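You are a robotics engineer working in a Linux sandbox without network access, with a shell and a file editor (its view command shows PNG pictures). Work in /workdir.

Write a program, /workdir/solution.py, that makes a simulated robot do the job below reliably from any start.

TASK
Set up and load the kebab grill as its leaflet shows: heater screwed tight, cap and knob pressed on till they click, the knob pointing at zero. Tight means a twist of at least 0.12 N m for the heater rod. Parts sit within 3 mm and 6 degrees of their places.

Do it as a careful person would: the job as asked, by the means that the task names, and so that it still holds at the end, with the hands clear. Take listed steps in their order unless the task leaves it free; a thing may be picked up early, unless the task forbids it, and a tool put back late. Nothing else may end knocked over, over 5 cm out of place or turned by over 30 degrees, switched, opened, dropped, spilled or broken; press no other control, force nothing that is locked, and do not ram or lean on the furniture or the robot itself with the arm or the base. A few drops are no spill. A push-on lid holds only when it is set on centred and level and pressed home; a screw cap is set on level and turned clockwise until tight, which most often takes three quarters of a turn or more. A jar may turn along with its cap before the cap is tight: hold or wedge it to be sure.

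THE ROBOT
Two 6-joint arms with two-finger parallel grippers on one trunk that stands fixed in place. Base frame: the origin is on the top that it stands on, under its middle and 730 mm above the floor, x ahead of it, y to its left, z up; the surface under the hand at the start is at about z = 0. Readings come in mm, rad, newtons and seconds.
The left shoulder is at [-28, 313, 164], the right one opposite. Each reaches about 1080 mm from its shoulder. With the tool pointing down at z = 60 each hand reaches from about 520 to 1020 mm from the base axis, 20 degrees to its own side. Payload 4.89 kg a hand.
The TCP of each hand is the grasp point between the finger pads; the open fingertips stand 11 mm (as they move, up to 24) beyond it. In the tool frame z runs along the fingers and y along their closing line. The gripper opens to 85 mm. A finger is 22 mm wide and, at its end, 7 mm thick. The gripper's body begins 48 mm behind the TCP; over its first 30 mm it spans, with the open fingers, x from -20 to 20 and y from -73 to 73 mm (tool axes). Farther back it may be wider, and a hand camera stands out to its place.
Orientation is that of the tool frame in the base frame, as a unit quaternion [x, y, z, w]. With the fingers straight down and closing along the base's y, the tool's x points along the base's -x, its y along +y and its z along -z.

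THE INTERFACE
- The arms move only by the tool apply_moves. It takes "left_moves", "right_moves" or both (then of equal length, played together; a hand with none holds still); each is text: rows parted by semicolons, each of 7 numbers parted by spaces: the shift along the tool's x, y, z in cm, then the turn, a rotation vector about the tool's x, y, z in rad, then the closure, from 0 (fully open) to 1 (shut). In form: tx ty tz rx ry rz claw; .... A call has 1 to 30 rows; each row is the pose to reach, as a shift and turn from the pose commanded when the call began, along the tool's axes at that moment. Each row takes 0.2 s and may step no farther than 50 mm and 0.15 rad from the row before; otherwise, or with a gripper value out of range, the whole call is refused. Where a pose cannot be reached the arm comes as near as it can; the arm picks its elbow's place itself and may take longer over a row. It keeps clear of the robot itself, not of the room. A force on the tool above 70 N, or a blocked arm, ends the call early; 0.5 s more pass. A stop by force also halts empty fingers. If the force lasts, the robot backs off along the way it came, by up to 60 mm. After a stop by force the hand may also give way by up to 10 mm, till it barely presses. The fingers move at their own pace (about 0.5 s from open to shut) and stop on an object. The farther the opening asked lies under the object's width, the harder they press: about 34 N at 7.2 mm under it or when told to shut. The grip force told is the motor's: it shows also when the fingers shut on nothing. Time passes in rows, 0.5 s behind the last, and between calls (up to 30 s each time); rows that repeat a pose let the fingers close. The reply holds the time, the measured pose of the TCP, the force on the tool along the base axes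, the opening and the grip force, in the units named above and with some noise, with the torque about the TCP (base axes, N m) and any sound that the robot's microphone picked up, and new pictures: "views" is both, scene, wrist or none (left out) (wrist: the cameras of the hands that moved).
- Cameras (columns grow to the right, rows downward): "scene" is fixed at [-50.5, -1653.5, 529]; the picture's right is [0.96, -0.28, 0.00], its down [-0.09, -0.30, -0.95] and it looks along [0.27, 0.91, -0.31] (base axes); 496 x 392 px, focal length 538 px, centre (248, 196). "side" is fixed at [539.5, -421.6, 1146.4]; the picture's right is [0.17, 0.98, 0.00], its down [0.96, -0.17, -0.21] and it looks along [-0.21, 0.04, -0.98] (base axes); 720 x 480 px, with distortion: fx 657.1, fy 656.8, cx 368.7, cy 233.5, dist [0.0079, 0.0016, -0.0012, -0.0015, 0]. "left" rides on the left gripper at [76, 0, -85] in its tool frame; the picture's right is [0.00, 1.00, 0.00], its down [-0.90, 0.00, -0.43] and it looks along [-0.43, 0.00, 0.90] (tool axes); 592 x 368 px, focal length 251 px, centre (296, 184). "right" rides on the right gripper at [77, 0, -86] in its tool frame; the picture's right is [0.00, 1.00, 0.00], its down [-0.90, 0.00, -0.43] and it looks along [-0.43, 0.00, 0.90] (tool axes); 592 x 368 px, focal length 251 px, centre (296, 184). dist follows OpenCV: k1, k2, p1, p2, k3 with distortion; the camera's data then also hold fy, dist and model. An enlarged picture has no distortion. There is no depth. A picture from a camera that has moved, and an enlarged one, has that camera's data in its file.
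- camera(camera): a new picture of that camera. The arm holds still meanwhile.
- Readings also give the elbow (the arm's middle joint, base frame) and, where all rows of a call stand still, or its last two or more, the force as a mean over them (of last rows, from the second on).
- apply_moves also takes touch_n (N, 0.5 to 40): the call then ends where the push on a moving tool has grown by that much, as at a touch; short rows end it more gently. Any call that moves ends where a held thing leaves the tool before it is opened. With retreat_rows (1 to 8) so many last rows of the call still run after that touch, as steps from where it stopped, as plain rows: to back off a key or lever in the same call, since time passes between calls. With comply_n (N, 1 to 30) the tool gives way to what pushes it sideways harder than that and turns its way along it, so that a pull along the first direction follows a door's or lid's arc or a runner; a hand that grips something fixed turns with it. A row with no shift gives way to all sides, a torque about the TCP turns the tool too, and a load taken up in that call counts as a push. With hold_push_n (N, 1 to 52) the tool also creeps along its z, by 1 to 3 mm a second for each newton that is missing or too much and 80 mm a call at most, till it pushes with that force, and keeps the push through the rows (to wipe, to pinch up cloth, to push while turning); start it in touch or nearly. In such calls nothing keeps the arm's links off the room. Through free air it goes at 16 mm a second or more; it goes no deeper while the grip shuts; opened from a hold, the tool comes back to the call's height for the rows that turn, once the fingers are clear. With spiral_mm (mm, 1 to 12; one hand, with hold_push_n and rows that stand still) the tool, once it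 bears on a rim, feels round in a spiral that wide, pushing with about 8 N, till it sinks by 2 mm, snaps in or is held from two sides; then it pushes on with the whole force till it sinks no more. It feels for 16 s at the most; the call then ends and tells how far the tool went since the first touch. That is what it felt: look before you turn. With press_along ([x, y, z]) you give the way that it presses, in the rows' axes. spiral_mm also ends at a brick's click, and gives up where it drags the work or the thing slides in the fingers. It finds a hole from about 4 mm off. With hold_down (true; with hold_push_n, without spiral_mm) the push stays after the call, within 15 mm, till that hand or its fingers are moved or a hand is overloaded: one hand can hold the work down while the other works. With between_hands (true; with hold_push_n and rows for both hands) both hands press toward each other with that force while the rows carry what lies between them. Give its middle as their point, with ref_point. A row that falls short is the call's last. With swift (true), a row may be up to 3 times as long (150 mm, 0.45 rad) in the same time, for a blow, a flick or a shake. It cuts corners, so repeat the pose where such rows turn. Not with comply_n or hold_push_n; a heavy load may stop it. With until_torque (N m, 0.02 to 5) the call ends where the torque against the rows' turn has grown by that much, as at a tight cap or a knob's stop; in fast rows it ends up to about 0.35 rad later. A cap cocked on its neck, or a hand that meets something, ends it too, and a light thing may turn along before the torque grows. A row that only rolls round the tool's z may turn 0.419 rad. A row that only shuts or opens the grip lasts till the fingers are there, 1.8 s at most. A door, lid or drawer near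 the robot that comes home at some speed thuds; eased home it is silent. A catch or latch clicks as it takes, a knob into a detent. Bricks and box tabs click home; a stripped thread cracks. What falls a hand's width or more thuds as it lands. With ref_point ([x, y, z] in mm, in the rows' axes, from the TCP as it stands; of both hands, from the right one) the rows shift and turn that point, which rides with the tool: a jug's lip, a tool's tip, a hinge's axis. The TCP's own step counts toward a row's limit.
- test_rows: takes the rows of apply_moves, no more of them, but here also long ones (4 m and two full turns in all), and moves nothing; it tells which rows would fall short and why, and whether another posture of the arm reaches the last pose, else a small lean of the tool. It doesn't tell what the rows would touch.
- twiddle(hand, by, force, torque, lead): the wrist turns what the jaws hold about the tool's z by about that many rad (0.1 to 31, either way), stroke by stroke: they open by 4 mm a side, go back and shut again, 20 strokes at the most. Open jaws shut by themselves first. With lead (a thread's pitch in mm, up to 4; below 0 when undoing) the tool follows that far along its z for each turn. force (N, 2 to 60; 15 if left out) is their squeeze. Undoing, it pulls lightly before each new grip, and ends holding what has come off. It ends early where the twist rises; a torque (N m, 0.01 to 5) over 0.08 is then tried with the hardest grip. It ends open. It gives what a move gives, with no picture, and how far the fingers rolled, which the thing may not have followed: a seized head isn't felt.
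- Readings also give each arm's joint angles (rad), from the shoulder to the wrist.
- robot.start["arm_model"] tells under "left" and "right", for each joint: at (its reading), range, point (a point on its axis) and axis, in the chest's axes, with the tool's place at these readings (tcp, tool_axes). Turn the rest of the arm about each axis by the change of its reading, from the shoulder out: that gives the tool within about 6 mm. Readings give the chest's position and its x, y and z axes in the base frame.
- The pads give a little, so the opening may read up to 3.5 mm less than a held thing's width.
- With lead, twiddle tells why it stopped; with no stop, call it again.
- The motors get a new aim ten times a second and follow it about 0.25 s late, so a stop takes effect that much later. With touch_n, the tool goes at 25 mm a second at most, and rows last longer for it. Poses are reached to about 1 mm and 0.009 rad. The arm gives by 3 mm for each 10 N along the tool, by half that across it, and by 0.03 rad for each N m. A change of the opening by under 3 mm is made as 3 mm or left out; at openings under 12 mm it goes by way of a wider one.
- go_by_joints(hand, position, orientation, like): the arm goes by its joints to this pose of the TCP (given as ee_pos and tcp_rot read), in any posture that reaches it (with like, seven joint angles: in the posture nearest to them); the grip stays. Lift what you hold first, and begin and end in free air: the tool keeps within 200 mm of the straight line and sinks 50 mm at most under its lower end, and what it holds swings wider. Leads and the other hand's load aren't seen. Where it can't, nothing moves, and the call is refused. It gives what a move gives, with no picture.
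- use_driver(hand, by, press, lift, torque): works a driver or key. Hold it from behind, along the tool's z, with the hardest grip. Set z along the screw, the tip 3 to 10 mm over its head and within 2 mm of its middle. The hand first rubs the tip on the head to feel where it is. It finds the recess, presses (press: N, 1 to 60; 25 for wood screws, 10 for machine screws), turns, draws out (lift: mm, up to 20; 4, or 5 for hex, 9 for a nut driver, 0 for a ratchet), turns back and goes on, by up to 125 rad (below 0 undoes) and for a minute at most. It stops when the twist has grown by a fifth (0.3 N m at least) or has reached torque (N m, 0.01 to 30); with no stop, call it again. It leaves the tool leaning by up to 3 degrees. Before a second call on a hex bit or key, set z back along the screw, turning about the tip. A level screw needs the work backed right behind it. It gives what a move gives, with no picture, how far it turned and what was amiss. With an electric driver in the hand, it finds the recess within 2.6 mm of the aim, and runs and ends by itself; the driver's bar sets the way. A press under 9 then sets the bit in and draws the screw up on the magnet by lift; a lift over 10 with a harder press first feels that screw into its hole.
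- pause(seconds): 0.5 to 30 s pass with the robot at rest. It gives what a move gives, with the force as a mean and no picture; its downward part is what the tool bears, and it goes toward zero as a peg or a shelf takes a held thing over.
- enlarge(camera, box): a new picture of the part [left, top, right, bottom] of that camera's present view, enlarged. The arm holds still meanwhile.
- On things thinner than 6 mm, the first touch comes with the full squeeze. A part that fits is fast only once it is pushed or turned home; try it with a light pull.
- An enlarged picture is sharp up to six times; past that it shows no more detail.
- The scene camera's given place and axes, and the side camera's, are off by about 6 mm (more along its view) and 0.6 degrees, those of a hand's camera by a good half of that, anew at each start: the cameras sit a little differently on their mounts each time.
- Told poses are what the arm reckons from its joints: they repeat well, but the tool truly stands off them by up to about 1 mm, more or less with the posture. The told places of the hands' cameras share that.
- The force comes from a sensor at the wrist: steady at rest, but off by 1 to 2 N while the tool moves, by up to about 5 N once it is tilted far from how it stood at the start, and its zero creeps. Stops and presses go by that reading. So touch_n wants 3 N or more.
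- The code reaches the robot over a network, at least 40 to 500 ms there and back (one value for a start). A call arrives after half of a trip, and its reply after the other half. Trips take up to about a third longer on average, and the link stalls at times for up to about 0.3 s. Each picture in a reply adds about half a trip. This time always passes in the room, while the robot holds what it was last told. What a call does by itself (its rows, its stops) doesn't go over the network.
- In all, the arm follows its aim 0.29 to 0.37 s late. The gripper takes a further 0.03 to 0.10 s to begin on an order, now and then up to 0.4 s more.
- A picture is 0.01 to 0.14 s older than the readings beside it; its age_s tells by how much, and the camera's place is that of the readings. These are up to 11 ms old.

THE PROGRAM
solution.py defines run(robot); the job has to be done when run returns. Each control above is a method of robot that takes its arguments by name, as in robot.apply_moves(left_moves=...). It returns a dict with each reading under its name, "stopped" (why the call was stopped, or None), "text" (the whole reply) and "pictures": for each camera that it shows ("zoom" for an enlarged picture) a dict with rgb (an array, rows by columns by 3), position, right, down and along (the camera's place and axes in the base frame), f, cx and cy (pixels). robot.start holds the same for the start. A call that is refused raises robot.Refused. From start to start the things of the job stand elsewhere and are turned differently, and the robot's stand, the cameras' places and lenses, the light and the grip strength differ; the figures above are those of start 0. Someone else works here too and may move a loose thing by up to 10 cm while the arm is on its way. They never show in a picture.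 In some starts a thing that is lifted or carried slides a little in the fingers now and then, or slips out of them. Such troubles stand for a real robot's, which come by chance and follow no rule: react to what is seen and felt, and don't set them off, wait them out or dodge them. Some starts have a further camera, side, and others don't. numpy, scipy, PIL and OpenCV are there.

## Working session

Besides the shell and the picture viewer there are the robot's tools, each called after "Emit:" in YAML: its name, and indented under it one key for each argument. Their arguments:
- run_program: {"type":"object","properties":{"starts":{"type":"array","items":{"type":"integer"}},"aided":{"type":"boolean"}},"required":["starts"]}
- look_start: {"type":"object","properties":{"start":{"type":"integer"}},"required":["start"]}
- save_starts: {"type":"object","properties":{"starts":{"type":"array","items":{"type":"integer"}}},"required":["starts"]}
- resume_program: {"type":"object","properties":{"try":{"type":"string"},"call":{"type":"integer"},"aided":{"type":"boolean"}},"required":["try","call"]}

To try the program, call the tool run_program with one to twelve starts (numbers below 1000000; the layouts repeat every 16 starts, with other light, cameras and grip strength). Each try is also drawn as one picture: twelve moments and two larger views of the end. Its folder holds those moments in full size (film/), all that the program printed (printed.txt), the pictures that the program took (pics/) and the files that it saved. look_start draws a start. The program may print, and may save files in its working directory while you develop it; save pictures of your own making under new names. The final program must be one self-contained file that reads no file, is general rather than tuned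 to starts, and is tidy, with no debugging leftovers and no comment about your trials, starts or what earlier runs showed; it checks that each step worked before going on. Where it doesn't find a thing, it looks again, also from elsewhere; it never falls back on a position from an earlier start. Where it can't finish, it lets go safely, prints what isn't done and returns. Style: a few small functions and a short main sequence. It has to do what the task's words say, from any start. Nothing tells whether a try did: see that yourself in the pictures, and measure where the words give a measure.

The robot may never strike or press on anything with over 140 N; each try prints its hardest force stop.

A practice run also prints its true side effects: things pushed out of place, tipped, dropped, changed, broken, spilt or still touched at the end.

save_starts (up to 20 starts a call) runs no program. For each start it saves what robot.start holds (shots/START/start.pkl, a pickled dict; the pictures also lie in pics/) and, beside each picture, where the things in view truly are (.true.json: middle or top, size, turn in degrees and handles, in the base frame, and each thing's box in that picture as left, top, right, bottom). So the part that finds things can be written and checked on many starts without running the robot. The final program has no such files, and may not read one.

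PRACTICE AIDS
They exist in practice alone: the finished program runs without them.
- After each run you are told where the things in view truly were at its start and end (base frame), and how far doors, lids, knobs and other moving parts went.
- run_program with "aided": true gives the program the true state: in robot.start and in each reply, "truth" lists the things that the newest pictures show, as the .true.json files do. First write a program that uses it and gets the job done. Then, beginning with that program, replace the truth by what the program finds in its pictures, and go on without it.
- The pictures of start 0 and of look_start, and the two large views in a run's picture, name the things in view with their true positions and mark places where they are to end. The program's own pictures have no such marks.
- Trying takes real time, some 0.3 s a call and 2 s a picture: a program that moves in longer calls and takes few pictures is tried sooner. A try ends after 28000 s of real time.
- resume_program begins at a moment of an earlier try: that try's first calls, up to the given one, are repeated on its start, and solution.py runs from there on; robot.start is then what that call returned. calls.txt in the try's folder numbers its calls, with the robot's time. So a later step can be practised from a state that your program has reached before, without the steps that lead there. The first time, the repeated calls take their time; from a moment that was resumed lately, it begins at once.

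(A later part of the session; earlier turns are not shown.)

View /workdir/tmp/m.png

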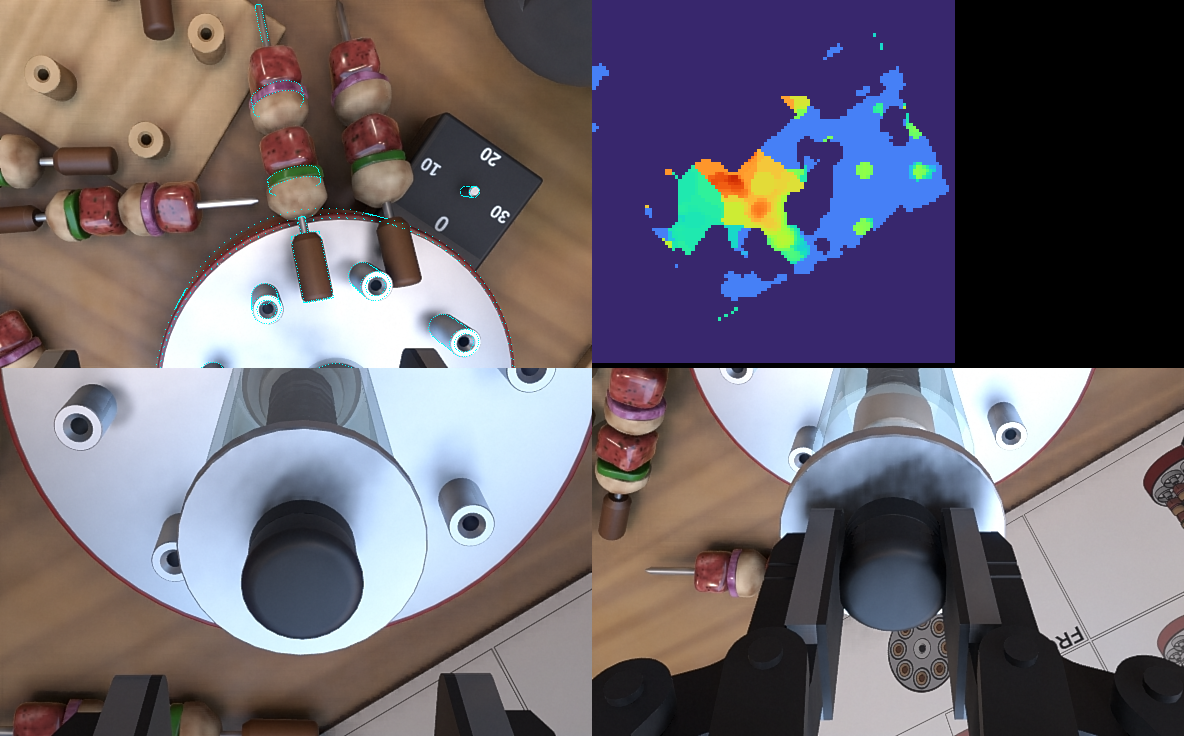

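```bash
cd /workdir && ls && wc -l src/*.py dev/* && cat src/10_base.py src/20_view.py
```

```text
dev
pics
runs
shots
solution.py
src
start0
tmp
    179 src/10_base.py
    102 src/20_view.py
    258 src/30_see.py
     67 src/35_detect.py
    204 src/40_arm.py
    167 src/50_world.py
     63 src/55_survey.py
    136 src/60_plan.py
    161 src/70_hand.py
    150 src/80_steps.py
      0 dev/__pycache__
     11 dev/body.py
      3 dev/build.sh
     17 dev/ck.py
     50 dev/data.py
     37 dev/ex.py
     45 dev/fits.py
      4 dev/go.sh
     29 dev/kin.py
      3 dev/lg.sh
   1488 dev/lib.py
     24 dev/log.py
     42 dev/m_collect.py
     15 dev/m_stock.py
     27 dev/m_survey.py
     14 dev/m_try.py
      9 dev/m_x.py
     21 dev/mont.py
     16 dev/st.py
   3342 totalwc: dev/__pycache__: Is a directory
```

```bash
cd /workdir && cat src/30_see.py src/35_detect.py
```

```text
# ---------------------------------------------------------------- the parts, and how they look

# Middle and spread of log(red / green), log(blue / green) and log(brightest channel).
COLOURS = {'green': ((-0.55, -0.65, 4.8), (0.3, 0.4, 1.0)), 'purple': ((0.45, 0.33, 5.0), (0.3, 0.2, 1.0)),
           'red': ((0.72, -0.08, 4.8), (0.33, 0.25, 1.0)), 'tan': ((0.16, -0.2, 5.2), (0.15, 0.17, 0.6)),
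           'brown': ((0.32, -0.2, 4.7), (0.15, 0.18, 0.6)), 'dark': ((0.0, 0.05, 3.9), (0.17, 0.2, 0.75)),
           'white': ((0.02, -0.03, 5.45), (0.12, 0.16, 0.5)), 'grey': ((-0.02, 0.05, 5.3), (0.12, 0.15, 0.9)),
           'glass': ((-0.06, 0.0, 5.1), (0.18, 0.2, 0.8))}


@dataclass
class Piece:
    """A hollow cylinder along a part's z; `edges` weighs its outline."""
    low: float
    high: float
    outer: float
    inner: float = 0
    colour: str = None
    edges: float = 1
    x: float = 0
    y: float = 0


class Kind:
    """A sort of part."""

    def __init__(self, name, pieces, clear=False):
        self.name, self.pieces, self.clear = name, pieces, clear
        self.table = np.array([(p.x, p.y, p.low, p.high, p.outer, p.inner) for p in pieces])
        self.length, self.radius = self.table[:, 3].max(), self.table[:, 4].max()
        self.middle = shift(self.length / 2 * Z)

    def hides(self, points, eye):
        """Which points lie behind this part as seen from the eye, all in the part's frame."""
        low, high, outer, inner = self.table[:, 2:].T + np.array([[0.3], [-0.3], [-0.3], [0.3]])
        way = (eye - points)[:, None] + 1e-6
        start = points[:, None, :2] - self.table[:, :2]
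        ends = np.clip(np.sort([(z - points[:, 2:]) / way[..., 2] for z in (low, high)], 0), 0, 1)
        nearest = np.clip(-dot(start, way[..., :2]) / dot(way[..., :2], way[..., :2]), *ends)
        radii = [norm(start + t[..., None] * way[..., :2], axis=-1) for t in (nearest, *ends)]
        return ((ends[1] > ends[0]) & (radii[0] < outer) & (np.maximum(*radii[1:]) > inner)).any(1) & (not self.clear)

    def marks(self, eye, density):
        """What the eye should see, as rows of a point, an edge's direction there, a weight and a colour's number.

        Edges have numbers below 0. Seen from aside, a clear part has one for each rim and side, as all have to show.
        """
        rows, aside = [], abs(unit(eye - at(self.middle))[2]) < 0.7
        groups = -1 - np.arange(4) * (self.clear and aside)
        faint = 0.3 if self.clear and not aside else 1

        def add(piece, radius, angle, z, along, weight, number):
            radius, angle, z = (a.ravel() for a in np.broadcast_arrays(radius, angle, z))
            c, s, one = np.cos(angle), np.sin(angle), np.ones(len(z))
            way = (0 * one, 0 * one, one) if along else (-s, c, 0 * one)
            rows.append(np.stack([piece.x + radius * c, piece.y + radius * s, z, *way, weight * one, number * one], 1))

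        for p in self.pieces:
            facing = np.arctan2(eye[1] - p.y, eye[0] - p.x)
            grazing = np.arccos(min(1, p.outer / (np.hypot(eye[0] - p.x, eye[1] - p.y) + 1e-6)))
            count = int((p.high - p.low) * density / 3) + 1
            heights = (p.low + (p.high - p.low) * (np.arange(count) + 0.5) / count)[:, None]
            for radius, (z, weight, group) in product((p.outer, p.inner), zip((p.high, p.low), (1, faint), groups)):
                if radius and p.edges:
                    add(p, radius, circle(int(7 * density * np.sqrt(radius))) + facing, z, False, p.edges * weight, group)
            for angle, group in zip((facing - grazing, facing + grazing), groups[2:]):
                if p.edges and grazing > 0.5:
                    add(p, p.outer, angle, heights, True, p.edges * min(1, grazing) * faint, group)
            if p.colour:
                number = list(COLOURS).index(p.colour)
                add(p, p.inner + (p.outer - p.inner) * 0.6, circle(8), np.array([[p.low], [p.high]]), False, 1, number)
                if grazing > 0.7 and abs(unit(eye - p.high * Z)[2]) < 0.85:
                    add(p, p.outer, facing + np.array([-0.5, 0, 0.5]), heights, False, 1, number)
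        rows = np.vstack(rows)
        return rows[~self.hides(rows[:, :3], eye)]


PLATE, PEG_TOP, SHAFT_OUT = 50, 76, 141.5
PEGS = 74 * apply(turn(Z, circle(8) + np.pi / 8), X[None])[:, 0]
GRILL = Kind('grill', [Piece(0, 48, 108, colour='red'), Piece(48, PLATE, 105.5, colour='grey'),
                       Piece(PLATE, 61.5, 19.5, 9.6), Piece(0, 32, 37, colour='dark', edges=0, x=-SHAFT_OUT),
                       Piece(32, 42.5, 3, x=-SHAFT_OUT)]
             + [Piece(PLATE, PEG_TOP, 7.5, 5, x=x, y=y) for x, y, _ in PEGS])
HEATER = Kind('heater', [Piece(0, 16, 9, edges=0), Piece(16, 27.3, 13.6, colour='white'), Piece(27.3, 112, 10.2),
                         Piece(112, 135.2, 12.8, colour='white'), Piece(135.2, 146, 3.9)])
TUBE = Kind('tube', [Piece(0, 136, 23.2, 20.8, 'glass')], clear=True)
CAP = Kind('cap', [Piece(0, 4.5, 20, edges=0), Piece(4.5, 6, 25.7, 11.1, 'grey'), Piece(6, 23, 11.1, colour='dark')])
CUP = Kind('cup', [Piece(0, 1, 26, 9.3, 'grey', edges=0), Piece(1, 17.5, 26, 24.7), Piece(1, 12, 9.3, 8.2)])
KNOB = Kind('knob', [Piece(0, 18.2, 13, colour='white')])
SKEWER = Kind('skewer', [Piece(0, 3, 1, edges=0), Piece(3, 35, 1.9), Piece(35, 60.5, 13.5, colour='red', edges=0),
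                         Piece(60.5, 66.3, 14.6, colour='purple', edges=0.6), Piece(66.3, 84, 12, colour='tan', edges=0),
                         Piece(84, 109, 13.5, colour='red', edges=0), Piece(109, 115, 14.2, colour='green', edges=0.6),
                         Piece(115, 133, 11, colour='tan', edges=0), Piece(133, 143, 1.9),
                         Piece(143, 178.5, 7.8, colour='brown')])


@dataclass(eq=False)
class Part:
    """A thing on the table or in a hand; `score` tells how well the pictures bore its pose out."""
    kind: Kind
    T: np.ndarray
    score: float = 0
    placed: bool = False
    tries: int = 0

    @property
    def middle(self):
        return at(self.T @ self.kind.middle)

    @property
    def upright(self):
        return self.T[2, 2] > 0.8

    def solids(self):
        t = self.kind.table
        return np.c_[apply(self.T, t[:, :3]), apply(self.T, t[:, [0, 1, 3]]), t[:, 4]]

    def outline(self):
        """Points around the part's two ends."""
        return apply(self.T @ turn(Z, circle(8)), self.kind.radius * X + np.outer([0, self.kind.length], Z)).reshape(-1, 3)

    def spheres(self):
        """Spheres (x, y, z, radius) that about cover the part."""
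        length, radius = self.kind.length, min(self.kind.radius, self.kind.length / 2)
        ring = (self.kind.radius - radius) * apply(turn(Z, circle(8)), X[None])[:, 0]
        heights = np.linspace(0.8 * radius, length - 0.8 * radius, int(length / radius * 0.8))
        centres = np.unique((ring + np.outer(heights, Z)[:, None]).reshape(-1, 3), axis=0)
        return np.c_[apply(self.T, centres), np.full(len(centres), radius + 1)]


def layer(view, number, blur):
    """A view's likeness to a colour, or for number -1 its edges as vectors of twice their angle; last, where it is valid."""
    if (number, blur) not in view.cache:
        if blur:
            image = cv2.GaussianBlur(layer(view, number, 0), (0, 0), blur)
        else:
            logs = np.log(cv2.GaussianBlur(view.rgb.astype(np.float32), (0, 0), 0.8) + 8)
            if number < 0:
                gx, gy = (cv2.Scharr(logs, -1, *order) / 32 for order in ((1, 0), (0, 1)))
                doubled = np.stack([dot(gx, gx) - dot(gy, gy), 2 * dot(gx, gy)], -1) / 3
                size = norm(doubled, axis=-1, keepdims=True) ** 0.5 + 1e-6
                image = doubled / (size * (size + 0.04))
            else:
                middle, spread = list(COLOURS.values())[number]
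                shade = np.dstack([logs[..., ::2] - logs[..., 1:2], logs.max(-1)])
                image = np.exp(-(((shade - middle) / spread) ** 2).sum(-1, keepdims=True) / 2)
            image = (np.dstack([image, np.ones_like(view.hidden)]) * (1 - view.hidden[..., None])).astype(np.float32)
        view.cache[number, blur] = image
    return view.cache[number, blur]


class Match:
    """Tells how well the views bear out poses near a part's own; `blur` is the tolerance in mm."""

    def __init__(self, part, views, blur, others=(), density=1.0):
        self.terms, self.density, self.lines = [], density, [np.zeros((1, 6))]
        for view in (v for v in views if v.depth(part.middle) > 20):
            marks = part.kind.marks(apply(inv(part.T), at(view.T)[None])[0], density)
            for other in others:
                if segment_distance(other.middle[None], part.middle, at(view.T))[0] < 150:
                    local = apply(inv(other.T), np.vstack([apply(part.T, marks[:, :3]), at(view.T)]))
                    marks = marks[~other.kind.hides(local[:-1], local[-1])]
            points, ways = apply(part.T, marks[:, :3]), marks[:, 3:6] @ part.T[:3, :3].T
            self.lines.append(np.c_[points, unit(np.cross(ways, points - at(view.T)))][marks[:, 7] < 0])
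            sigma = 1.5 ** round(np.log(max(blur * view.f / view.depth(part.middle), 0.6)) / np.log(1.5))
            u, v = unit(view.project(points + ways) - view.project(points)).T
            doubled = np.c_[v * v - u * u, -2 * u * v] * np.sqrt(1 + sigma ** 2 / 4)
            for number in np.unique(marks[:, 7]).astype(int):
                k = marks[:, 7] == number
                self.terms.append((view, layer(view, max(number, -1), sigma), number, marks[k], doubled[k] if number < 0 else 1))

    def __call__(self, poses):
        sums = {}
        for view, image, number, marks, gains in self.terms:
            values = sample(image, view.project(apply(poses, marks[:, :3])))
            sums[number] = sums.get(number, 0) + np.stack([dot(values[..., :-1], gains), values[..., -1]]) @ marks[:, 6]
        means = {number: s[0] / (s[1] + (20 if number < 0 else 2) * self.density) for number, s in sums.items()}
        edges = [np.logaddexp(0, 40 * mean) / 40 for number, mean in means.items() if number < 0] or [np.zeros(len(poses))]
        colours = [mean for number, mean in means.items() if number >= 0] or [0.5]
        return np.prod(edges, 0) ** (1 / len(edges)) * (0.3 + np.mean(colours, 0))

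    def stiffness(self, frame):
        """How far the edges move in the views, squared, for small shifts and turns along a frame's axes."""
        lines = np.vstack(self.lines)
        across = lines[:, 3:] @ frame[:3, :3]
        moves = np.c_[across, np.cross(apply(inv(frame), lines[:, :3]), across)]
        return moves.T @ moves / len(moves)


def refine(part, views, reach, swing, others=(), free=(1, 1, 1, 1, 1, 0), frame=None, rounds=4, sharp=0.35):
    """Fits a part to the views, from up to `reach` mm and `swing` rad off, along the free axes of a frame."""
    frame = part.T @ part.kind.middle if frame is None else frame
    scale, mean = np.multiply(free, [reach] * 3 + [swing] * 3), np.zeros(6)

    def poses(steps):
        return frame @ shift(steps[..., :3] * scale[:3]) @ turn(steps[..., 3:] * scale[3:]) @ inv(frame) @ part.T

    for k, blur in enumerate(np.geomspace(max(reach / 3, 0.6), sharp, rounds)):
        match = Match(Part(part.kind, poses(mean)), views, blur, others)
        stiffness = match.stiffness(frame) * np.outer(scale, scale) / (blur * (1 if k else 2)) ** 2
        spread = np.linalg.cholesky(inv(stiffness + 2 * np.eye(6)))
        for _ in range(4):
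            steps = np.vstack([mean, mean + rng.normal(size=(80 if k else 160, 6)) @ spread.T])
            best = steps[np.argsort(0.003 * dot(steps, steps) - match(poses(steps)))[:10]]
            spread = np.linalg.cholesky(0.5 * (best - mean).T @ (best - mean) / len(best) + 0.3 * spread @ spread.T)
            mean = best.mean(0)
    fitted = Part(part.kind, poses(mean))
    fitted.score = Match(fitted, views, sharp, others)(fitted.T[None])[0]
    return fitted


def views_of(point, views, most=4):
    """The views that show a point most nearly head on."""
    shown = [v for v in views if v.depth(point) > 0 and sample(v.hidden, v.project(point[None]), 1)[0] == 0]
    return sorted(shown, key=lambda v: norm(point - at(v.T)) / np.sqrt(v.f))[:most]


def search(kind, attitudes, spots, views, count, step=3.0):
    """The most likely poses of a kind, among these attitudes at the table's spots."""
    found = []
    tiles = np.floor(spots[:, :2] / 90)
    for tile in np.unique(tiles, axis=0):
        places = spots[(tiles == tile).all(1)]
        near = views_of(places.mean(0) + at(attitudes[0] @ kind.middle) * Z, views, 4)
        for attitude in attitudes if len(near) >= min(len(views), 2) else ():
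            poses = shift(places) @ attitude
            scores = Match(Part(kind, shift(places.mean(0)) @ attitude), near, step * 0.55, density=0.5)(poses)
            found += [Part(kind, poses[k], scores[k]) for k in np.argsort(-scores)[:12]]
    return distinct(found, max(kind.radius, 15))[:count]


def distinct(parts, gap):
    """The best of each group of parts that lie within a gap of each other."""
    kept, middles = [], np.zeros((0, 3))
    for part in sorted(parts, key=lambda p: -p.score):
        if (norm(middles - part.middle, axis=1) > gap).all():
            kept, middles = kept + [part], np.vstack([middles, part.middle])
    return kept


def mount_error(views, grill):
    """How a hand's camera sits on its mount, from where its views show the grill's pegs."""
    marks = PEGS + PEG_TOP * Z
    fits = [refine(grill, [view], 12, 0.04, free=np.ones(6), rounds=7) for view in views]
    seen = [(view, apply(inv(view.T) @ fit.T, marks)) for view, fit in zip(views, fits) if fit.score > 0.25]
    if len(seen) < 4:
        raise Trouble('the grill did not show well enough to calibrate on')

    def misses(p):
        pegs = apply(grill.T @ shift(p[6:8] @ [X, Y]) @ turn(Z, p[8] / 100), marks)
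        cameras = [view.told @ shift(p[:3]) @ turn(p[3:6] / 600) for view, _ in seen]
        sights = [unit(apply(inv(camera), pegs)) - unit(local) for camera, (_, local) in zip(cameras, seen)]
        return np.r_[300 * np.ravel(sights), p[:6] / 8]

    p = least_squares(misses, np.zeros(9), loss='soft_l1', f_scale=0.5).x
    return shift(p[:3]) @ turn(p[3:6] / 600)


# How many there are of each kind, and the least score that counts as seeing one, in the order of their claims.
STOCK = {CAP: (1, 0.36), HEATER: (1, 0.3), KNOB: (1, 0.38), CUP: (8, 0.27), TUBE: (1, 0.15), SKEWER: (8, 0.15)}


def lying(kind, count):
    return shift(kind.radius * Z) @ turn(Z, circle(count)) @ turn(Y, np.pi / 2) @ inv(kind.middle)


def attitudes_of(kind):
    """The ways in which a kind may rest, in groups from the most likely on."""
    standing, over = [np.eye(4)], [shift(kind.length * Z) @ DOWN]
    if kind is SKEWER:
        pitch, yaw = grid([0, 0.35], circle(24)).T
        return [turn(Z, yaw) @ turn(Y, np.pi / 2 - pitch) @ shift(-112 * Z)]
    return {HEATER: [standing, lying(kind, 32)], TUBE: [standing, lying(kind, 36)[:18]],
            KNOB: [standing, lying(kind, 16)[:8]]}.get(kind, [standing, over])


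def spots_for(kind, views, box):
    """Where to search in a box (two corners), and how far apart; a skewer is searched for by its green ring."""
    step = 5 if kind is TUBE else 3
    spots = grid(*(np.arange(*ends, step) for ends in np.transpose(box)), [15, 35, 55] if kind is SKEWER else [5])
    if kind is not SKEWER:
        return spots, step
    green = np.sort([sample(layer(view, 0, 0.6), view.project(spots))[:, 0] for view in views], 0)
    return spots[green[-2] > 0.27], step


def overlap(part, others):
    pairs = [pair for other in others for pair in ((part, other), (other, part))]
    return any(cylinder_distance(a.middle[None], b.solids())[0] < 4 for a, b in pairs)


def detect(kind, views, box, known, wanted, credit):
    """Up to `wanted` parts of a kind that the views show within a box, besides the known things."""
    for view in views:
        view.hide([part for part in known if kind in (TUBE, KNOB) and part.kind is not GRILL])
    spots, step = spots_for(kind, views, box)
    found, fits = [], []
    for attitudes in attitudes_of(kind) if len(spots) else ():
        if sum(part.score > 1.25 * STOCK[kind][1] for part in found) < wanted:
            rough = [part for part in search(kind, attitudes, spots, views, 100, step) if not overlap(part, known)]
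            for part in sorted(rough, key=lambda p: -p.score * credit(p))[:3 * wanted + 5]:
                fits.append(refine(part, views_of(part.middle, views), 9, 0.25 if kind in (SKEWER, CUP) else 0.08, known))
                fits[-1].score *= credit(fits[-1])
            found = []
            for part in sorted(fits, key=lambda p: -p.score):
                if part.score > STOCK[kind][1] and not overlap(part, known + found):
                    found.append(part)
    for view in views:
        view.hide(())
    return found[:wanted]


def with_mark(knob, views):
    """The knob's pose with its z out of the marked end and its x along the red mark; None if no mark shows."""
    spokes = apply(turn(Z, circle(360)), np.outer(np.linspace(5, 11.5, 8), X) + KNOB.length * Z)
    best, contrast = None, 0.12
    for T in (knob.T, knob.T @ shift(KNOB.length * Z) @ DOWN):
        facing = [view for view in views if unit(at(view.T) - knob.middle) @ axis_of(T) > 0.3]
        logs = [np.log(sample(view.rgb, view.project(apply(T, spokes))) + 8.0) for view in facing]
        red = ndimage.gaussian_filter1d(sum(((log[..., 0] - log[..., 1]).mean(1) for log in logs), np.zeros(360)), 3, mode='wrap')
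        if (red.max() - np.median(red)) / max(len(facing), 1) > contrast:
            best, contrast = T @ turn(Z, circle(360)[red.argmax()]), (red.max() - np.median(red)) / len(facing)
    return best
```

```bash
cd /workdir && cat src/40_arm.py
```

```text
# ---------------------------------------------------------------- the room and the arms

class Relief:
    """Heights over a grid of cells, and the distance from them."""

    def __init__(self, heights, corner, cell, reach):
        self.heights, self.corner, self.cell = heights, np.r_[corner, 0], cell
        levels = np.arange(0, heights.max() + reach + cell, cell)
        flat = np.stack([cv2.distanceTransform(np.uint8(heights < z), cv2.DIST_L2, 5) for z in levels])
        flat = np.minimum(flat, reach / cell + 1) ** 2
        squared = flat.copy()
        for k in range(1, int(reach / cell) + 1):
            np.minimum(squared[k:], flat[:-k] + k * k, out=squared[k:])
        self.field = np.moveaxis((np.sqrt(squared) - 0.5) * cell, 0, -1)
        self.reach = reach

    def distance(self, points):
        cells = np.moveaxis((points - self.corner) / self.cell, -1, 0)
        distance = ndimage.map_coordinates(self.field, cells, order=1, cval=self.reach)
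        return np.where(distance < self.reach - self.cell, distance, 1e3)

    def height(self, points):
        cells = np.moveaxis((points - self.corner)[..., :2] / self.cell, -1, 0)
        return ndimage.map_coordinates(self.heights, cells, order=0, cval=1e3)


class Arm:
    """One arm: its state, its camera, and its moves; `grasp` is the held part's pose in the tool's frame."""

    def __init__(self, world, side):
        self.world, self.side = world, side
        self.mount = np.eye(4)
        self.held, self.grasp, self.closure = None, np.eye(4), 0.0
        self.base = SHOULDER * MIRROR[side]

    def read(self, name):
        return np.array(self.world.readings[f'{self.side}_{name}'])

    @property
    def T(self):
        return pose(Rotation.from_quat(self.read('tcp_rot')).as_matrix(), self.read('ee_pos'))

    @property
    def q(self):
        return np.delete(self.read('joint angles'), 2)

    @property
    def other(self):
        return next(arm for arm in self.world.arms if arm is not self)

    def spheres(self):
        centres, radii, _ = link_spheres(skeleton(self.side, self.q)[0])
        hand = hand_spheres(self.read('opening'))
        foot = [(*self.base[:2], z, 74) for z in (0, 50, 100, 164)]
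        return np.vstack([foot, np.c_[centres, radii + 4], np.c_[apply(self.T, hand[:, :3]), hand[:, 3]]])

    def cylinders(self, q):
        links, tool = skeleton(self.side, q)
        links.append((at(tool) - 110 * axis_of(tool), at(tool) - 10 * axis_of(tool), 100))
        links[2:] = [(a, b, r + 35) for a, b, r in links[2:]]
        return np.array([cylinder(a - 0.6 * r * unit(b - a), b + 0.6 * r * unit(b - a), r) for a, b, r in links])

    def yaw_towards(self, point):
        x, y, _ = (point - self.base) * MIRROR[self.side]
        return np.arctan2(y, x)

    def yaw_range(self, yaw, solids):
        """How far the shoulder can turn either way from a yaw before it meets one of the solids."""
        q = np.outer(np.arange(-2.9, 2.9, 0.05), np.eye(6)[0])
        centres, radii, numbers = link_spheres(skeleton(self.side, q)[0])
        blocked = q[(cylinder_distance(centres, solids) - radii)[:, numbers == 1].min(1) < 5, 0]
        return blocked[blocked < yaw].max(initial=-3), blocked[blocked >= yaw].min(initial=3)

    def resting(self):
        """Joint angles that keep the arm up, with its shoulder turned off the table as far as there is room."""
        options = np.array([[yaw, -0.4, 0.9, 0.5, np.pi / 2, yaw] for yaw in (1.5, 1.1, 0.7, 0.3, -0.1, -0.9, -1.3, -2.2)])
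        low, high = self.yaw_range(self.q[0], self.world.solids())
        room = self.clearance(options, self.world.obstacles(self, np.zeros((0, 7))), 85)
        return options[np.argmax(np.minimum(room, 10) + 1e4 * ((low < options[:, 0]) & (options[:, 0] < high)))]

    def rest(self):
        if np.abs(self.q - self.resting()).max() > 0.1:
            self.travel(self.resting())

    def gaps(self, q, distance, opening=None):
        """How far the spheres of arm, hand and load keep from the robot and from `distance`, and their radii.

        With an opening given, the hand counts as empty."""
        hand = hand_spheres(self.read('opening') if opening is None else opening)
        if self.held and opening is None:
            hand = np.vstack([hand, Part(self.held.kind, self.grasp).spheres()])
        links, tool = skeleton(self.side, q)
        centres, radii, numbers = link_spheres(links)
        centres = np.concatenate([centres, apply(tool, hand[:, :3])], 1)
        radii, numbers = np.r_[radii, hand[:, 3]], np.r_[numbers, np.full(len(hand), 8)]
        gaps = distance(centres)
        for k, first in ((0, 4), (1, 5), (2, 5), (4, 7)):
            a, b, r = links[k]
            gaps[:, numbers >= first] = np.minimum(gaps, segment_distance(centres, a, b) - r)[:, numbers >= first]
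        head = (at(tool) - TOOL * axis_of(tool) - self.base) * MIRROR[self.side]
        gaps[:, 3] = np.minimum(gaps[:, 3], head[:, 0] * np.cos(q[:, 0]) + head[:, 1] * np.sin(q[:, 0]) + 20)
        return gaps - radii - np.clip(radii / 6 - 1, 0, 5), radii

    def clearance(self, q, distance, opening=None):
        q = np.reshape(q, (-1, 6))
        return np.where(np.isfinite(q).all(1), self.gaps(np.nan_to_num(q), distance, opening)[0].min(1), -1e3)

    def move(self, targets, **options):
        """Plays tool poses as rows; the grip stays as self.closure says."""
        steps = inv(self.T) @ np.asarray(targets)
        return self.play(np.c_[at(steps) / 10, rotvec(steps)], **options)

    def play(self, rows, **options):
        text = ';'.join(' '.join(f'{v:.4f}' for v in (*row, self.closure)) for row in rows)
        return self.world.call('apply_moves', **{f'{self.side}_moves': text}, **options)

    def follow(self, path, speed=32):
        """Goes along a path of joint angles, easing in and out."""
        for start, end in zip(path, path[1:]):
            tools = skeleton(self.side, np.linspace(start, end, 40))[1]
            steps = inv(tools[:-1]) @ tools[1:]
            pace = max(norm(at(steps), axis=1).max() / speed, norm(rotvec(steps), axis=1).max() / 0.12)
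            count = int(39 * max(pace, np.abs(end - start).max() / 39 / 0.14)) + 3
            weights = np.minimum(np.minimum(np.arange(count) + 1, np.arange(count, 0, -1)) / 2.5, 1)
            tools = skeleton(self.side, start + (end - start) * (np.cumsum(weights) / weights.sum())[:, None])[1]
            for rows in np.array_split(tools, (count + 29) // 30):
                reply = self.move(rows)
                if reply['stopped'] or norm(at(self.T) - at(rows[-1])) > 12:
                    raise Trouble(f"the {self.side} arm was held up: {reply['stopped']}")

    def route(self, goal, distance, margin=12):
        """A path of joint angles to the goal that keeps clear: straight, over the top, or by two random trees."""
        start = self.q
        ends = self.clearance([start, goal], distance)

        def free(a, b):
            q = np.linspace(a, b, int(np.nan_to_num(np.abs(b - a)) @ (700, 700, 600, 400, 400, 200) / 15) + 2)
            near = [ends[k] - 1 + 50 * np.abs(q - end).max(1) for k, end in enumerate((start, goal))]
            least = np.fmin(margin, np.minimum(*near))
            return all((self.clearance(q[k::4], distance) >= least[k::4]).all() for k in range(min(4, len(q))))

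        trees = [[(start,)], [(goal,)]]
        for tree, rise in product(trees, (50, 110, 180)):
            q = joints_for(self.side, shift(rise * Z) @ skeleton(self.side, tree[0][0])[1])
            tree += [tree[-1] + (q,)] if free(tree[-1][-1], q) else []
        pairs = sorted(product(*trees), key=lambda pair: len(pair[0]) + len(pair[1]))
        path = next((a + b[::-1] for a, b in pairs if free(a[-1], b[-1])), None)
        for k in range(1200):
            if path:
                break
            grown, other = trees[k % 2], trees[1 - k % 2]
            aim = np.clip(start + (goal - start) * rng.random() + rng.normal(size=6) * (0.4 + k / 600), *LIMITS.T)
            branch = min(grown, key=lambda b: norm(b[-1] - aim))
            q = branch[-1] + (aim - branch[-1]) * min(1, rng.uniform(0.15, 0.8) / norm(aim - branch[-1]))
            if free(branch[-1], q):
                grown.append(branch + (q,))
                meeting = min(other, key=lambda b: norm(b[-1] - q))
                if free(q, meeting[-1]):
                    path = (grown[-1] + meeting[::-1])[::-1 if k % 2 else 1]
        if not path:
            raise Trouble(f'no free way for the {self.side} arm')
        short = [0]
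        while short[-1] < len(path) - 1:
            i = short[-1]
            short.append(next(j for j in range(len(path) - 1, i, -1) if j == i + 1 or free(path[i], path[j])))
        return [path[i] for i in short]

    def travel(self, goal):
        self.follow(self.route(goal, self.world.obstacles(self, self.other.cylinders(self.other.q))))

    def glide(self, target, step=20, **options):
        """Moves the tool in a straight line."""
        whole = inv(self.T) @ target
        count = int(max(norm(at(whole)) / step, norm(rotvec(whole)) / 0.08)) + 1
        share = np.linspace(0, 1, min(count, 30) + 1)[1:, None]
        return self.play(share * np.r_[at(whole) / 10, rotvec(whole)], **options)

    def grip(self, opening):
        closure, self.closure = self.closure, float(np.clip(1 - opening / 85, 0, 1))
        if closure != self.closure:
            self.play(np.zeros((1, 6)))

    def holding(self):
        """The held part, where it is now."""
        return Part(self.held.kind, self.T @ self.grasp)

    def photo(self, points=None, least=0):
        """A view from the hand's camera: all of it, or enlarged around some points, to a field at least so wide."""
        self.world.call('pause', seconds=0.5)
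        if points is None:
            picture = self.world.call('camera', camera=self.side)['pictures'][self.side]
        else:
            wide = self.world.wide[self.side]
            local = apply(inv(self.T @ CAMERA @ self.mount), np.reshape(points, (-1, 3)))
            size = np.array(wide['rgb'].shape[1::-1])
            pixels = np.clip((wide['cx'], wide['cy']) + wide['f'] * local[:, :2] / np.maximum(local[:, 2:], 1), 0, size)
            share = max(*(np.ptp(pixels, axis=0) / size * 1.15), least * wide['f'] / local[:, 2].mean() / size[0])
            half = size * np.clip(share, 1 / 6, 1) / 2
            centre = np.clip((pixels.min(0) + pixels.max(0)) / 2, half, size - half)
            box = np.r_[centre - half, centre + half].round().astype(int).tolist()
            picture = self.world.call('enlarge', camera=self.side, box=box)['pictures']['zoom']
        return View(picture, self, self.world.robot_spheres())
```

```bash
cd /workdir && cat src/50_world.py src/55_survey.py
```

```text
class World:
    """The robot, and all that it knows of the table: the parts, the room's relief, and the finer one of the ground."""
    CORNER, SIZE, UNSEEN, BOARD = np.array([-300, -1500]), np.array([1100, 2600]), 300, 10

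    def __init__(self, robot):
        self.robot, self.readings = robot, dict(robot.start)
        self.wide = dict(robot.start['pictures'])
        self.left, self.right = self.arms = [Arm(self, 'left'), Arm(self, 'right')]
        self.grill, self.parts, self.mirages = None, [], []
        self.bounds = np.array([[-420, -1300], [720, 560]], float)
        self.ground = np.full(self.SIZE // 4, np.nan)
        self.scan([])

    def call(self, name, **arguments):
        try:
            reply = getattr(self.robot, name)(**arguments)
        except self.robot.Refused as refusal:
            raise Trouble(f'{name} was refused: {refusal}')
        self.readings.update(reply)
        return reply

    def all(self, kind):
        return [part for part in self.parts if part.kind is kind]

    def loose(self, kind):
        return [part for part in self.all(kind) if not part.placed]

    def besides(self, part):
        return [other for other in self.parts if other is not part]

    def solids(self):
        standing = [part for part in self.parts if all(part is not arm.held for arm in self.arms)]
        return np.vstack([MAST] + [part.solids() for part in standing])

    def robot_spheres(self):
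        mast = [(*(c[:3] + (c[3:6] - c[:3]) * t), c[6] + 3) for c in MAST[:3]
                for t in np.linspace(0, 1, int(norm(c[3:6] - c[:3]) / 25))]
        return np.vstack([mast] + [arm.spheres() for arm in self.arms])

    def unknown(self, points, gap):
        """Which points lie on none of the known parts."""
        result = np.ones(len(points), bool)
        for part in self.parts:
            near = np.flatnonzero(norm(points - part.middle, axis=1) < part.kind.length / 2 + 2 * part.kind.radius + 40)
            result[near] &= cylinder_distance(points[near], part.solids()) > gap * (1 + part.kind.clear)
        return result

    def scan(self, pairs):
        """Maps the table from pairs of views from high up; a point counts if more pairs bear it out than see through it."""
        scans = [(a, levelled(stereo(a, b, middle, 0.4 * a.depth(middle), a.depth(middle) + 80))) for a, b, middle in pairs]
        self.points = np.vstack([np.zeros((0, 3))] + [off_robot(surface[::3], view) for view, surface in scans])
        self.votes = sum((agreement(self.points, *scan) for scan in scans), np.zeros(len(self.points)))
        self.map_room()

    def map_room(self):
        """Builds the reliefs of all that is not a known part; what no view has reached counts as high."""
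        self.points[~self.unknown(self.points, 14), 2] = 0
        cells = self.SIZE // 10
        heights = height_map(self.points[self.votes >= 2], self.CORNER, cells, 10, 0.75, 3)
        places = self.CORNER + 10 * grid(*map(np.arange, cells)).reshape(*cells, 2)
        self.seen = ndimage.binary_fill_holes(ndimage.binary_closing(np.isfinite(heights), iterations=2))
        far = np.min([norm(places - arm.base[:2], axis=-1) for arm in self.arms], 0) > 300
        heights = ndimage.grey_opening(np.nan_to_num(heights), 2)
        heights[~self.seen & far & (places[..., 0] > 250)] = self.UNSEEN
        close = ndimage.map_coordinates(np.isfinite(self.ground), np.indices(cells) * 2.5, order=0)
        self.room = Relief(np.where(heights > np.where(close, 70, 20), heights, -1), self.CORNER, 10, 100)
        ground = np.minimum(np.nan_to_num(self.ground), 80)
        self.floor = Relief(np.select([ground < 5.5, ground < 17], [-1, self.BOARD], ground), self.CORNER, 4, 24)

    def scan_closely(self, a, b, middle):
        """Takes the ground's heights around a point from two close views, and corrects the room's by them."""
        surface = stereo(a, b, middle, 0.5 * a.depth(middle), (a.depth(middle) + middle[2]) * 1.2)
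        tall = self.points[:, 2] > 15
        self.votes[tall] += 2 * np.minimum(agreement(self.points[tall], a, surface), 0)
        surface = off_robot(surface[::2], a)
        shown, heights = (height_map(points, self.CORNER, self.ground.shape, 4, 0.4, 4)
                          for points in (surface, surface[self.unknown(surface, 6)]))
        nearest = ndimage.distance_transform_edt(np.isnan(heights), return_distances=False, return_indices=True)
        filled = np.where(np.isnan(heights), ndimage.minimum_filter(heights[tuple(nearest)], 5), heights)
        shown = ndimage.binary_fill_holes(ndimage.binary_closing(np.isfinite(shown), iterations=3))
        self.ground = np.where(ndimage.binary_erosion(shown, iterations=2), ndimage.median_filter(filled, 3), self.ground)
        self.map_room()

    def obstacles(self, arm, other=None):
        """The distance function of all that an arm has to keep clear of; the other arm rests unless it is given."""
        solids = np.vstack([self.solids(), arm.other.cylinders(arm.other.resting()) if other is None else other])
        low = solids[:, [2, 5]].max(1) + solids[:, 6] < 200

        def distance(points):
            inside = np.minimum(points[..., :2] - self.bounds[0], self.bounds[1] - points[..., :2]).min(-1)
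            gaps = np.min([inside, points[..., 2], cylinder_distance(points, solids[~low]), self.room.distance(points)], 0)
            near = points[..., 2] < 290
            gaps[near] = np.min([gaps[near], cylinder_distance(points[near], solids[low]), self.floor.distance(points[near])], 0)
            return gaps
        return distance

    def credit(self, part):
        """How far the room's relief speaks for a part: it stands clear of other things, and shows there if it is tall."""
        if overlap(part, [mirage for mirage in self.mirages if mirage.kind is part.kind]):
            return 0
        ring = apply(turn(Z, circle(24)), X[None])[:, 0]
        around, rim = (self.room.height(part.middle + (part.kind.radius + more) * ring) for more in (25, -4))
        crowded = (around > 60).mean() > 0.35
        missing = part.kind is TUBE and part.upright and not (np.abs(rim - 140) < 30).any()
        return 0.5 if crowded or missing else 1

    def take_stock(self, kinds, views, box):
        for kind in kinds:
            missing = STOCK[kind][0] - len(self.all(kind))
            self.parts += detect(kind, views, box, self.parts, missing, self.credit) if missing else []
            self.map_room()

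    def stations(self, arm, middle, distance, base, wish):
        """Pairs of joint angles from which an arm's camera sees a point, with their costs."""
        angles = grid(rad([0, 18, 36]), circle(8), circle(12))
        angles = angles[(angles[:, 0] > 0) | (angles[:, 1] == 0)]
        sights = turn(Z, angles[:, 1]) @ turn(Y, angles[:, 0]) @ turn(Z, angles[:, 2] - angles[:, 1]) @ DOWN
        tools = [shift(middle) @ sights @ shift([s * base / 2, 0, -distance]) @ turn(X, -rad(11)) @ inv(CAMERA)
                 for s in (-1, 1)]
        q = joints_for(arm.side, np.stack(tools, 1))
        cost = wish(sights) + 0.5 * np.abs(q[:, 0] - arm.q) @ (1, 1, 1, 0.5, 0.5, 0.3)
        low, high = arm.yaw_range(arm.q[0], self.solids())
        usable = (np.abs(q[:, 0] - q[:, 1]).max(1) < 0.7) & (low < q[:, 0, 0]) & (q[:, 0, 0] < high)
        return [(cost[k], arm, q[k]) for k in np.flatnonzero(usable)]

    def look(self, middle, distance, widths, arms=None, base=60, wish=lambda sights: 12 * (1 + sights[:, 2, 2])):
        """Views of a point from a hand's camera, from one place or from two that lie `base` apart."""
        arms = arms or self.arms
        clear = {arm: self.obstacles(arm) for arm in arms}
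        options = [(cost + more / 30, arm, q) for arm in arms for more in (0, 70, 160)
                   for cost, arm, q in self.stations(arm, middle, distance + more, base, wish)]
        for _, arm, q in sorted(options, key=lambda option: option[0]):
            if self.in_sight(arm, q, middle) and arm.clearance(q, clear[arm], 85).min() > 12:
                break
        else:
            raise Trouble('no place to look from')
        if len(self.parts) > 1:
            arm.other.rest()
        arm.grip(85)
        arm.travel(q[0])
        views = [arm.photo(middle, width) if width else arm.photo() for width in widths]
        if base:
            arm.follow([arm.q, q[1]])
            views += [arm.photo(middle, width) if width else arm.photo() for width in widths]
        return views

    def in_sight(self, arm, q, middle):
        links, tools = skeleton(arm.side, q)
        line = middle + (at(tools @ CAMERA)[:, None] - middle) * np.linspace(0.2, 0.9, 12)[:, None]
        tall = [p.solids() for p in self.parts if p.upright and norm((p.middle - middle)[:2]) > 20 and p.kind.length > 100]
        solids = np.vstack([MAST, arm.other.cylinders(arm.other.resting())] + tall)
        return min(cylinder_distance(line, solids).min(), *((segment_distance(line, a, b) - r).min() for a, b, r in links[:6])) > 12

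    def move_grill(self, T):
        """Notes the grill's new pose, for it and for what sits on it."""
        change = T @ inv(self.grill.T)
        for part in self.parts:
            part.T = change @ part.T if part.placed else part.T


def off_robot(points, view):
    """The points that do not lie on the robot as it stood for a view."""
    for *centre, radius in view.robot[view.robot[:, 2] - view.robot[:, 3] < World.UNSEEN]:
        points = points[norm(points - centre, axis=1) > radius + 15]
    return points[points[:, 2] > -15]


# ---------------------------------------------------------------- taking stock

def find_grill(world):
    """Raises both hands and finds the grill in what they see, from other places if need be."""
    for arm in world.arms:
        arm.glide(shift(100 * Z) @ arm.T, 30)
    for more in (0, 0.4, -0.4):
        for arm in world.arms:
            arm.travel(np.array([arm.q[0] + more, 0.05, 0.9, 0.95, np.pi / 2, arm.q[0] + more]))
        views = [arm.photo() for arm in world.arms]
        spots = grid(np.arange(200, 560, 8), np.arange(-800, 400, 8), [0])
        fits = [refine(p, views, 12, 0.08, free=(1, 1, 0, 0, 0, 1)) for view in views for p in search(GRILL, [np.eye(4)], spots, [view], 2, 8)]
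        world.grill = max(fits, key=lambda fit: fit.score)
        if world.grill.score > 0.14:
            world.grill.placed = True
            world.parts = [world.grill]
            world.bounds[1, 1] = max(world.grill.middle[1] + 900, 540)
            return
    raise Trouble('the grill was not found')


def calibrate(world, arm):
    """Finds how an arm's camera sits on its mount, from views of the grill from all round."""
    views, middle = [], at(world.grill.T) + PLATE * Z
    for k in range(5):
        wanted = turn(Z, 2.5 * k) @ turn(Y, rad(20)) @ turn(Z, -1.25 * k) @ DOWN
        views += world.look(middle, 230 + 110 * (k % 2), [390], [arm], 0,
                            lambda sights: 12 * norm(rotvec(inv(wanted) @ sights), axis=1))
    arm.mount = mount_error(views, world.grill)
    return views


def usual_box(world, kind):
    """Where a kind is likely to lie: the skewers right of the grill, the other parts left of it."""
    y = world.grill.middle[1]
    return [(0, y - 600), (640, y + 200)] if kind is SKEWER else [(-40, y + 40), (690, y + 620)]


def survey(world):
    """Maps the table, calibrates both cameras and takes stock of the parts."""
    find_grill(world)
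    pairs, y = [], world.grill.middle[1]
    for offset in (390, 130, -130, -390):
        arm = world.left if offset > 0 and y < -300 else world.right
        if arm is world.right:
            world.left.rest()
        middle = np.array([330, y + offset, 0])
        views = world.look(middle, 560, [None, 780], [arm], 70, lambda s: 12 * (1 + s[:, 2, 2]) + 8 * (1 - abs(s[:, 0, 0])))
        pairs += [(*views[::2], middle), (*views[1::2], middle)]
    views = [view for pair in pairs for view in pair[:2]]
    world.scan(pairs)
    world.take_stock(list(STOCK)[:-1], views, usual_box(world, CUP))
    close = calibrate(world, world.right) + calibrate(world, world.left)
    for view in views + close:
        view.T = view.told @ getattr(world, view.side).mount
    world.grill.T = refine(world.grill, close, 10, 0.05, free=(1, 1, 0, 0, 0, 1), rounds=6).T
    world.parts = [world.grill]
    world.scan(pairs)
    for kind in STOCK:
        world.take_stock([kind], views, usual_box(world, kind))
    return views
```

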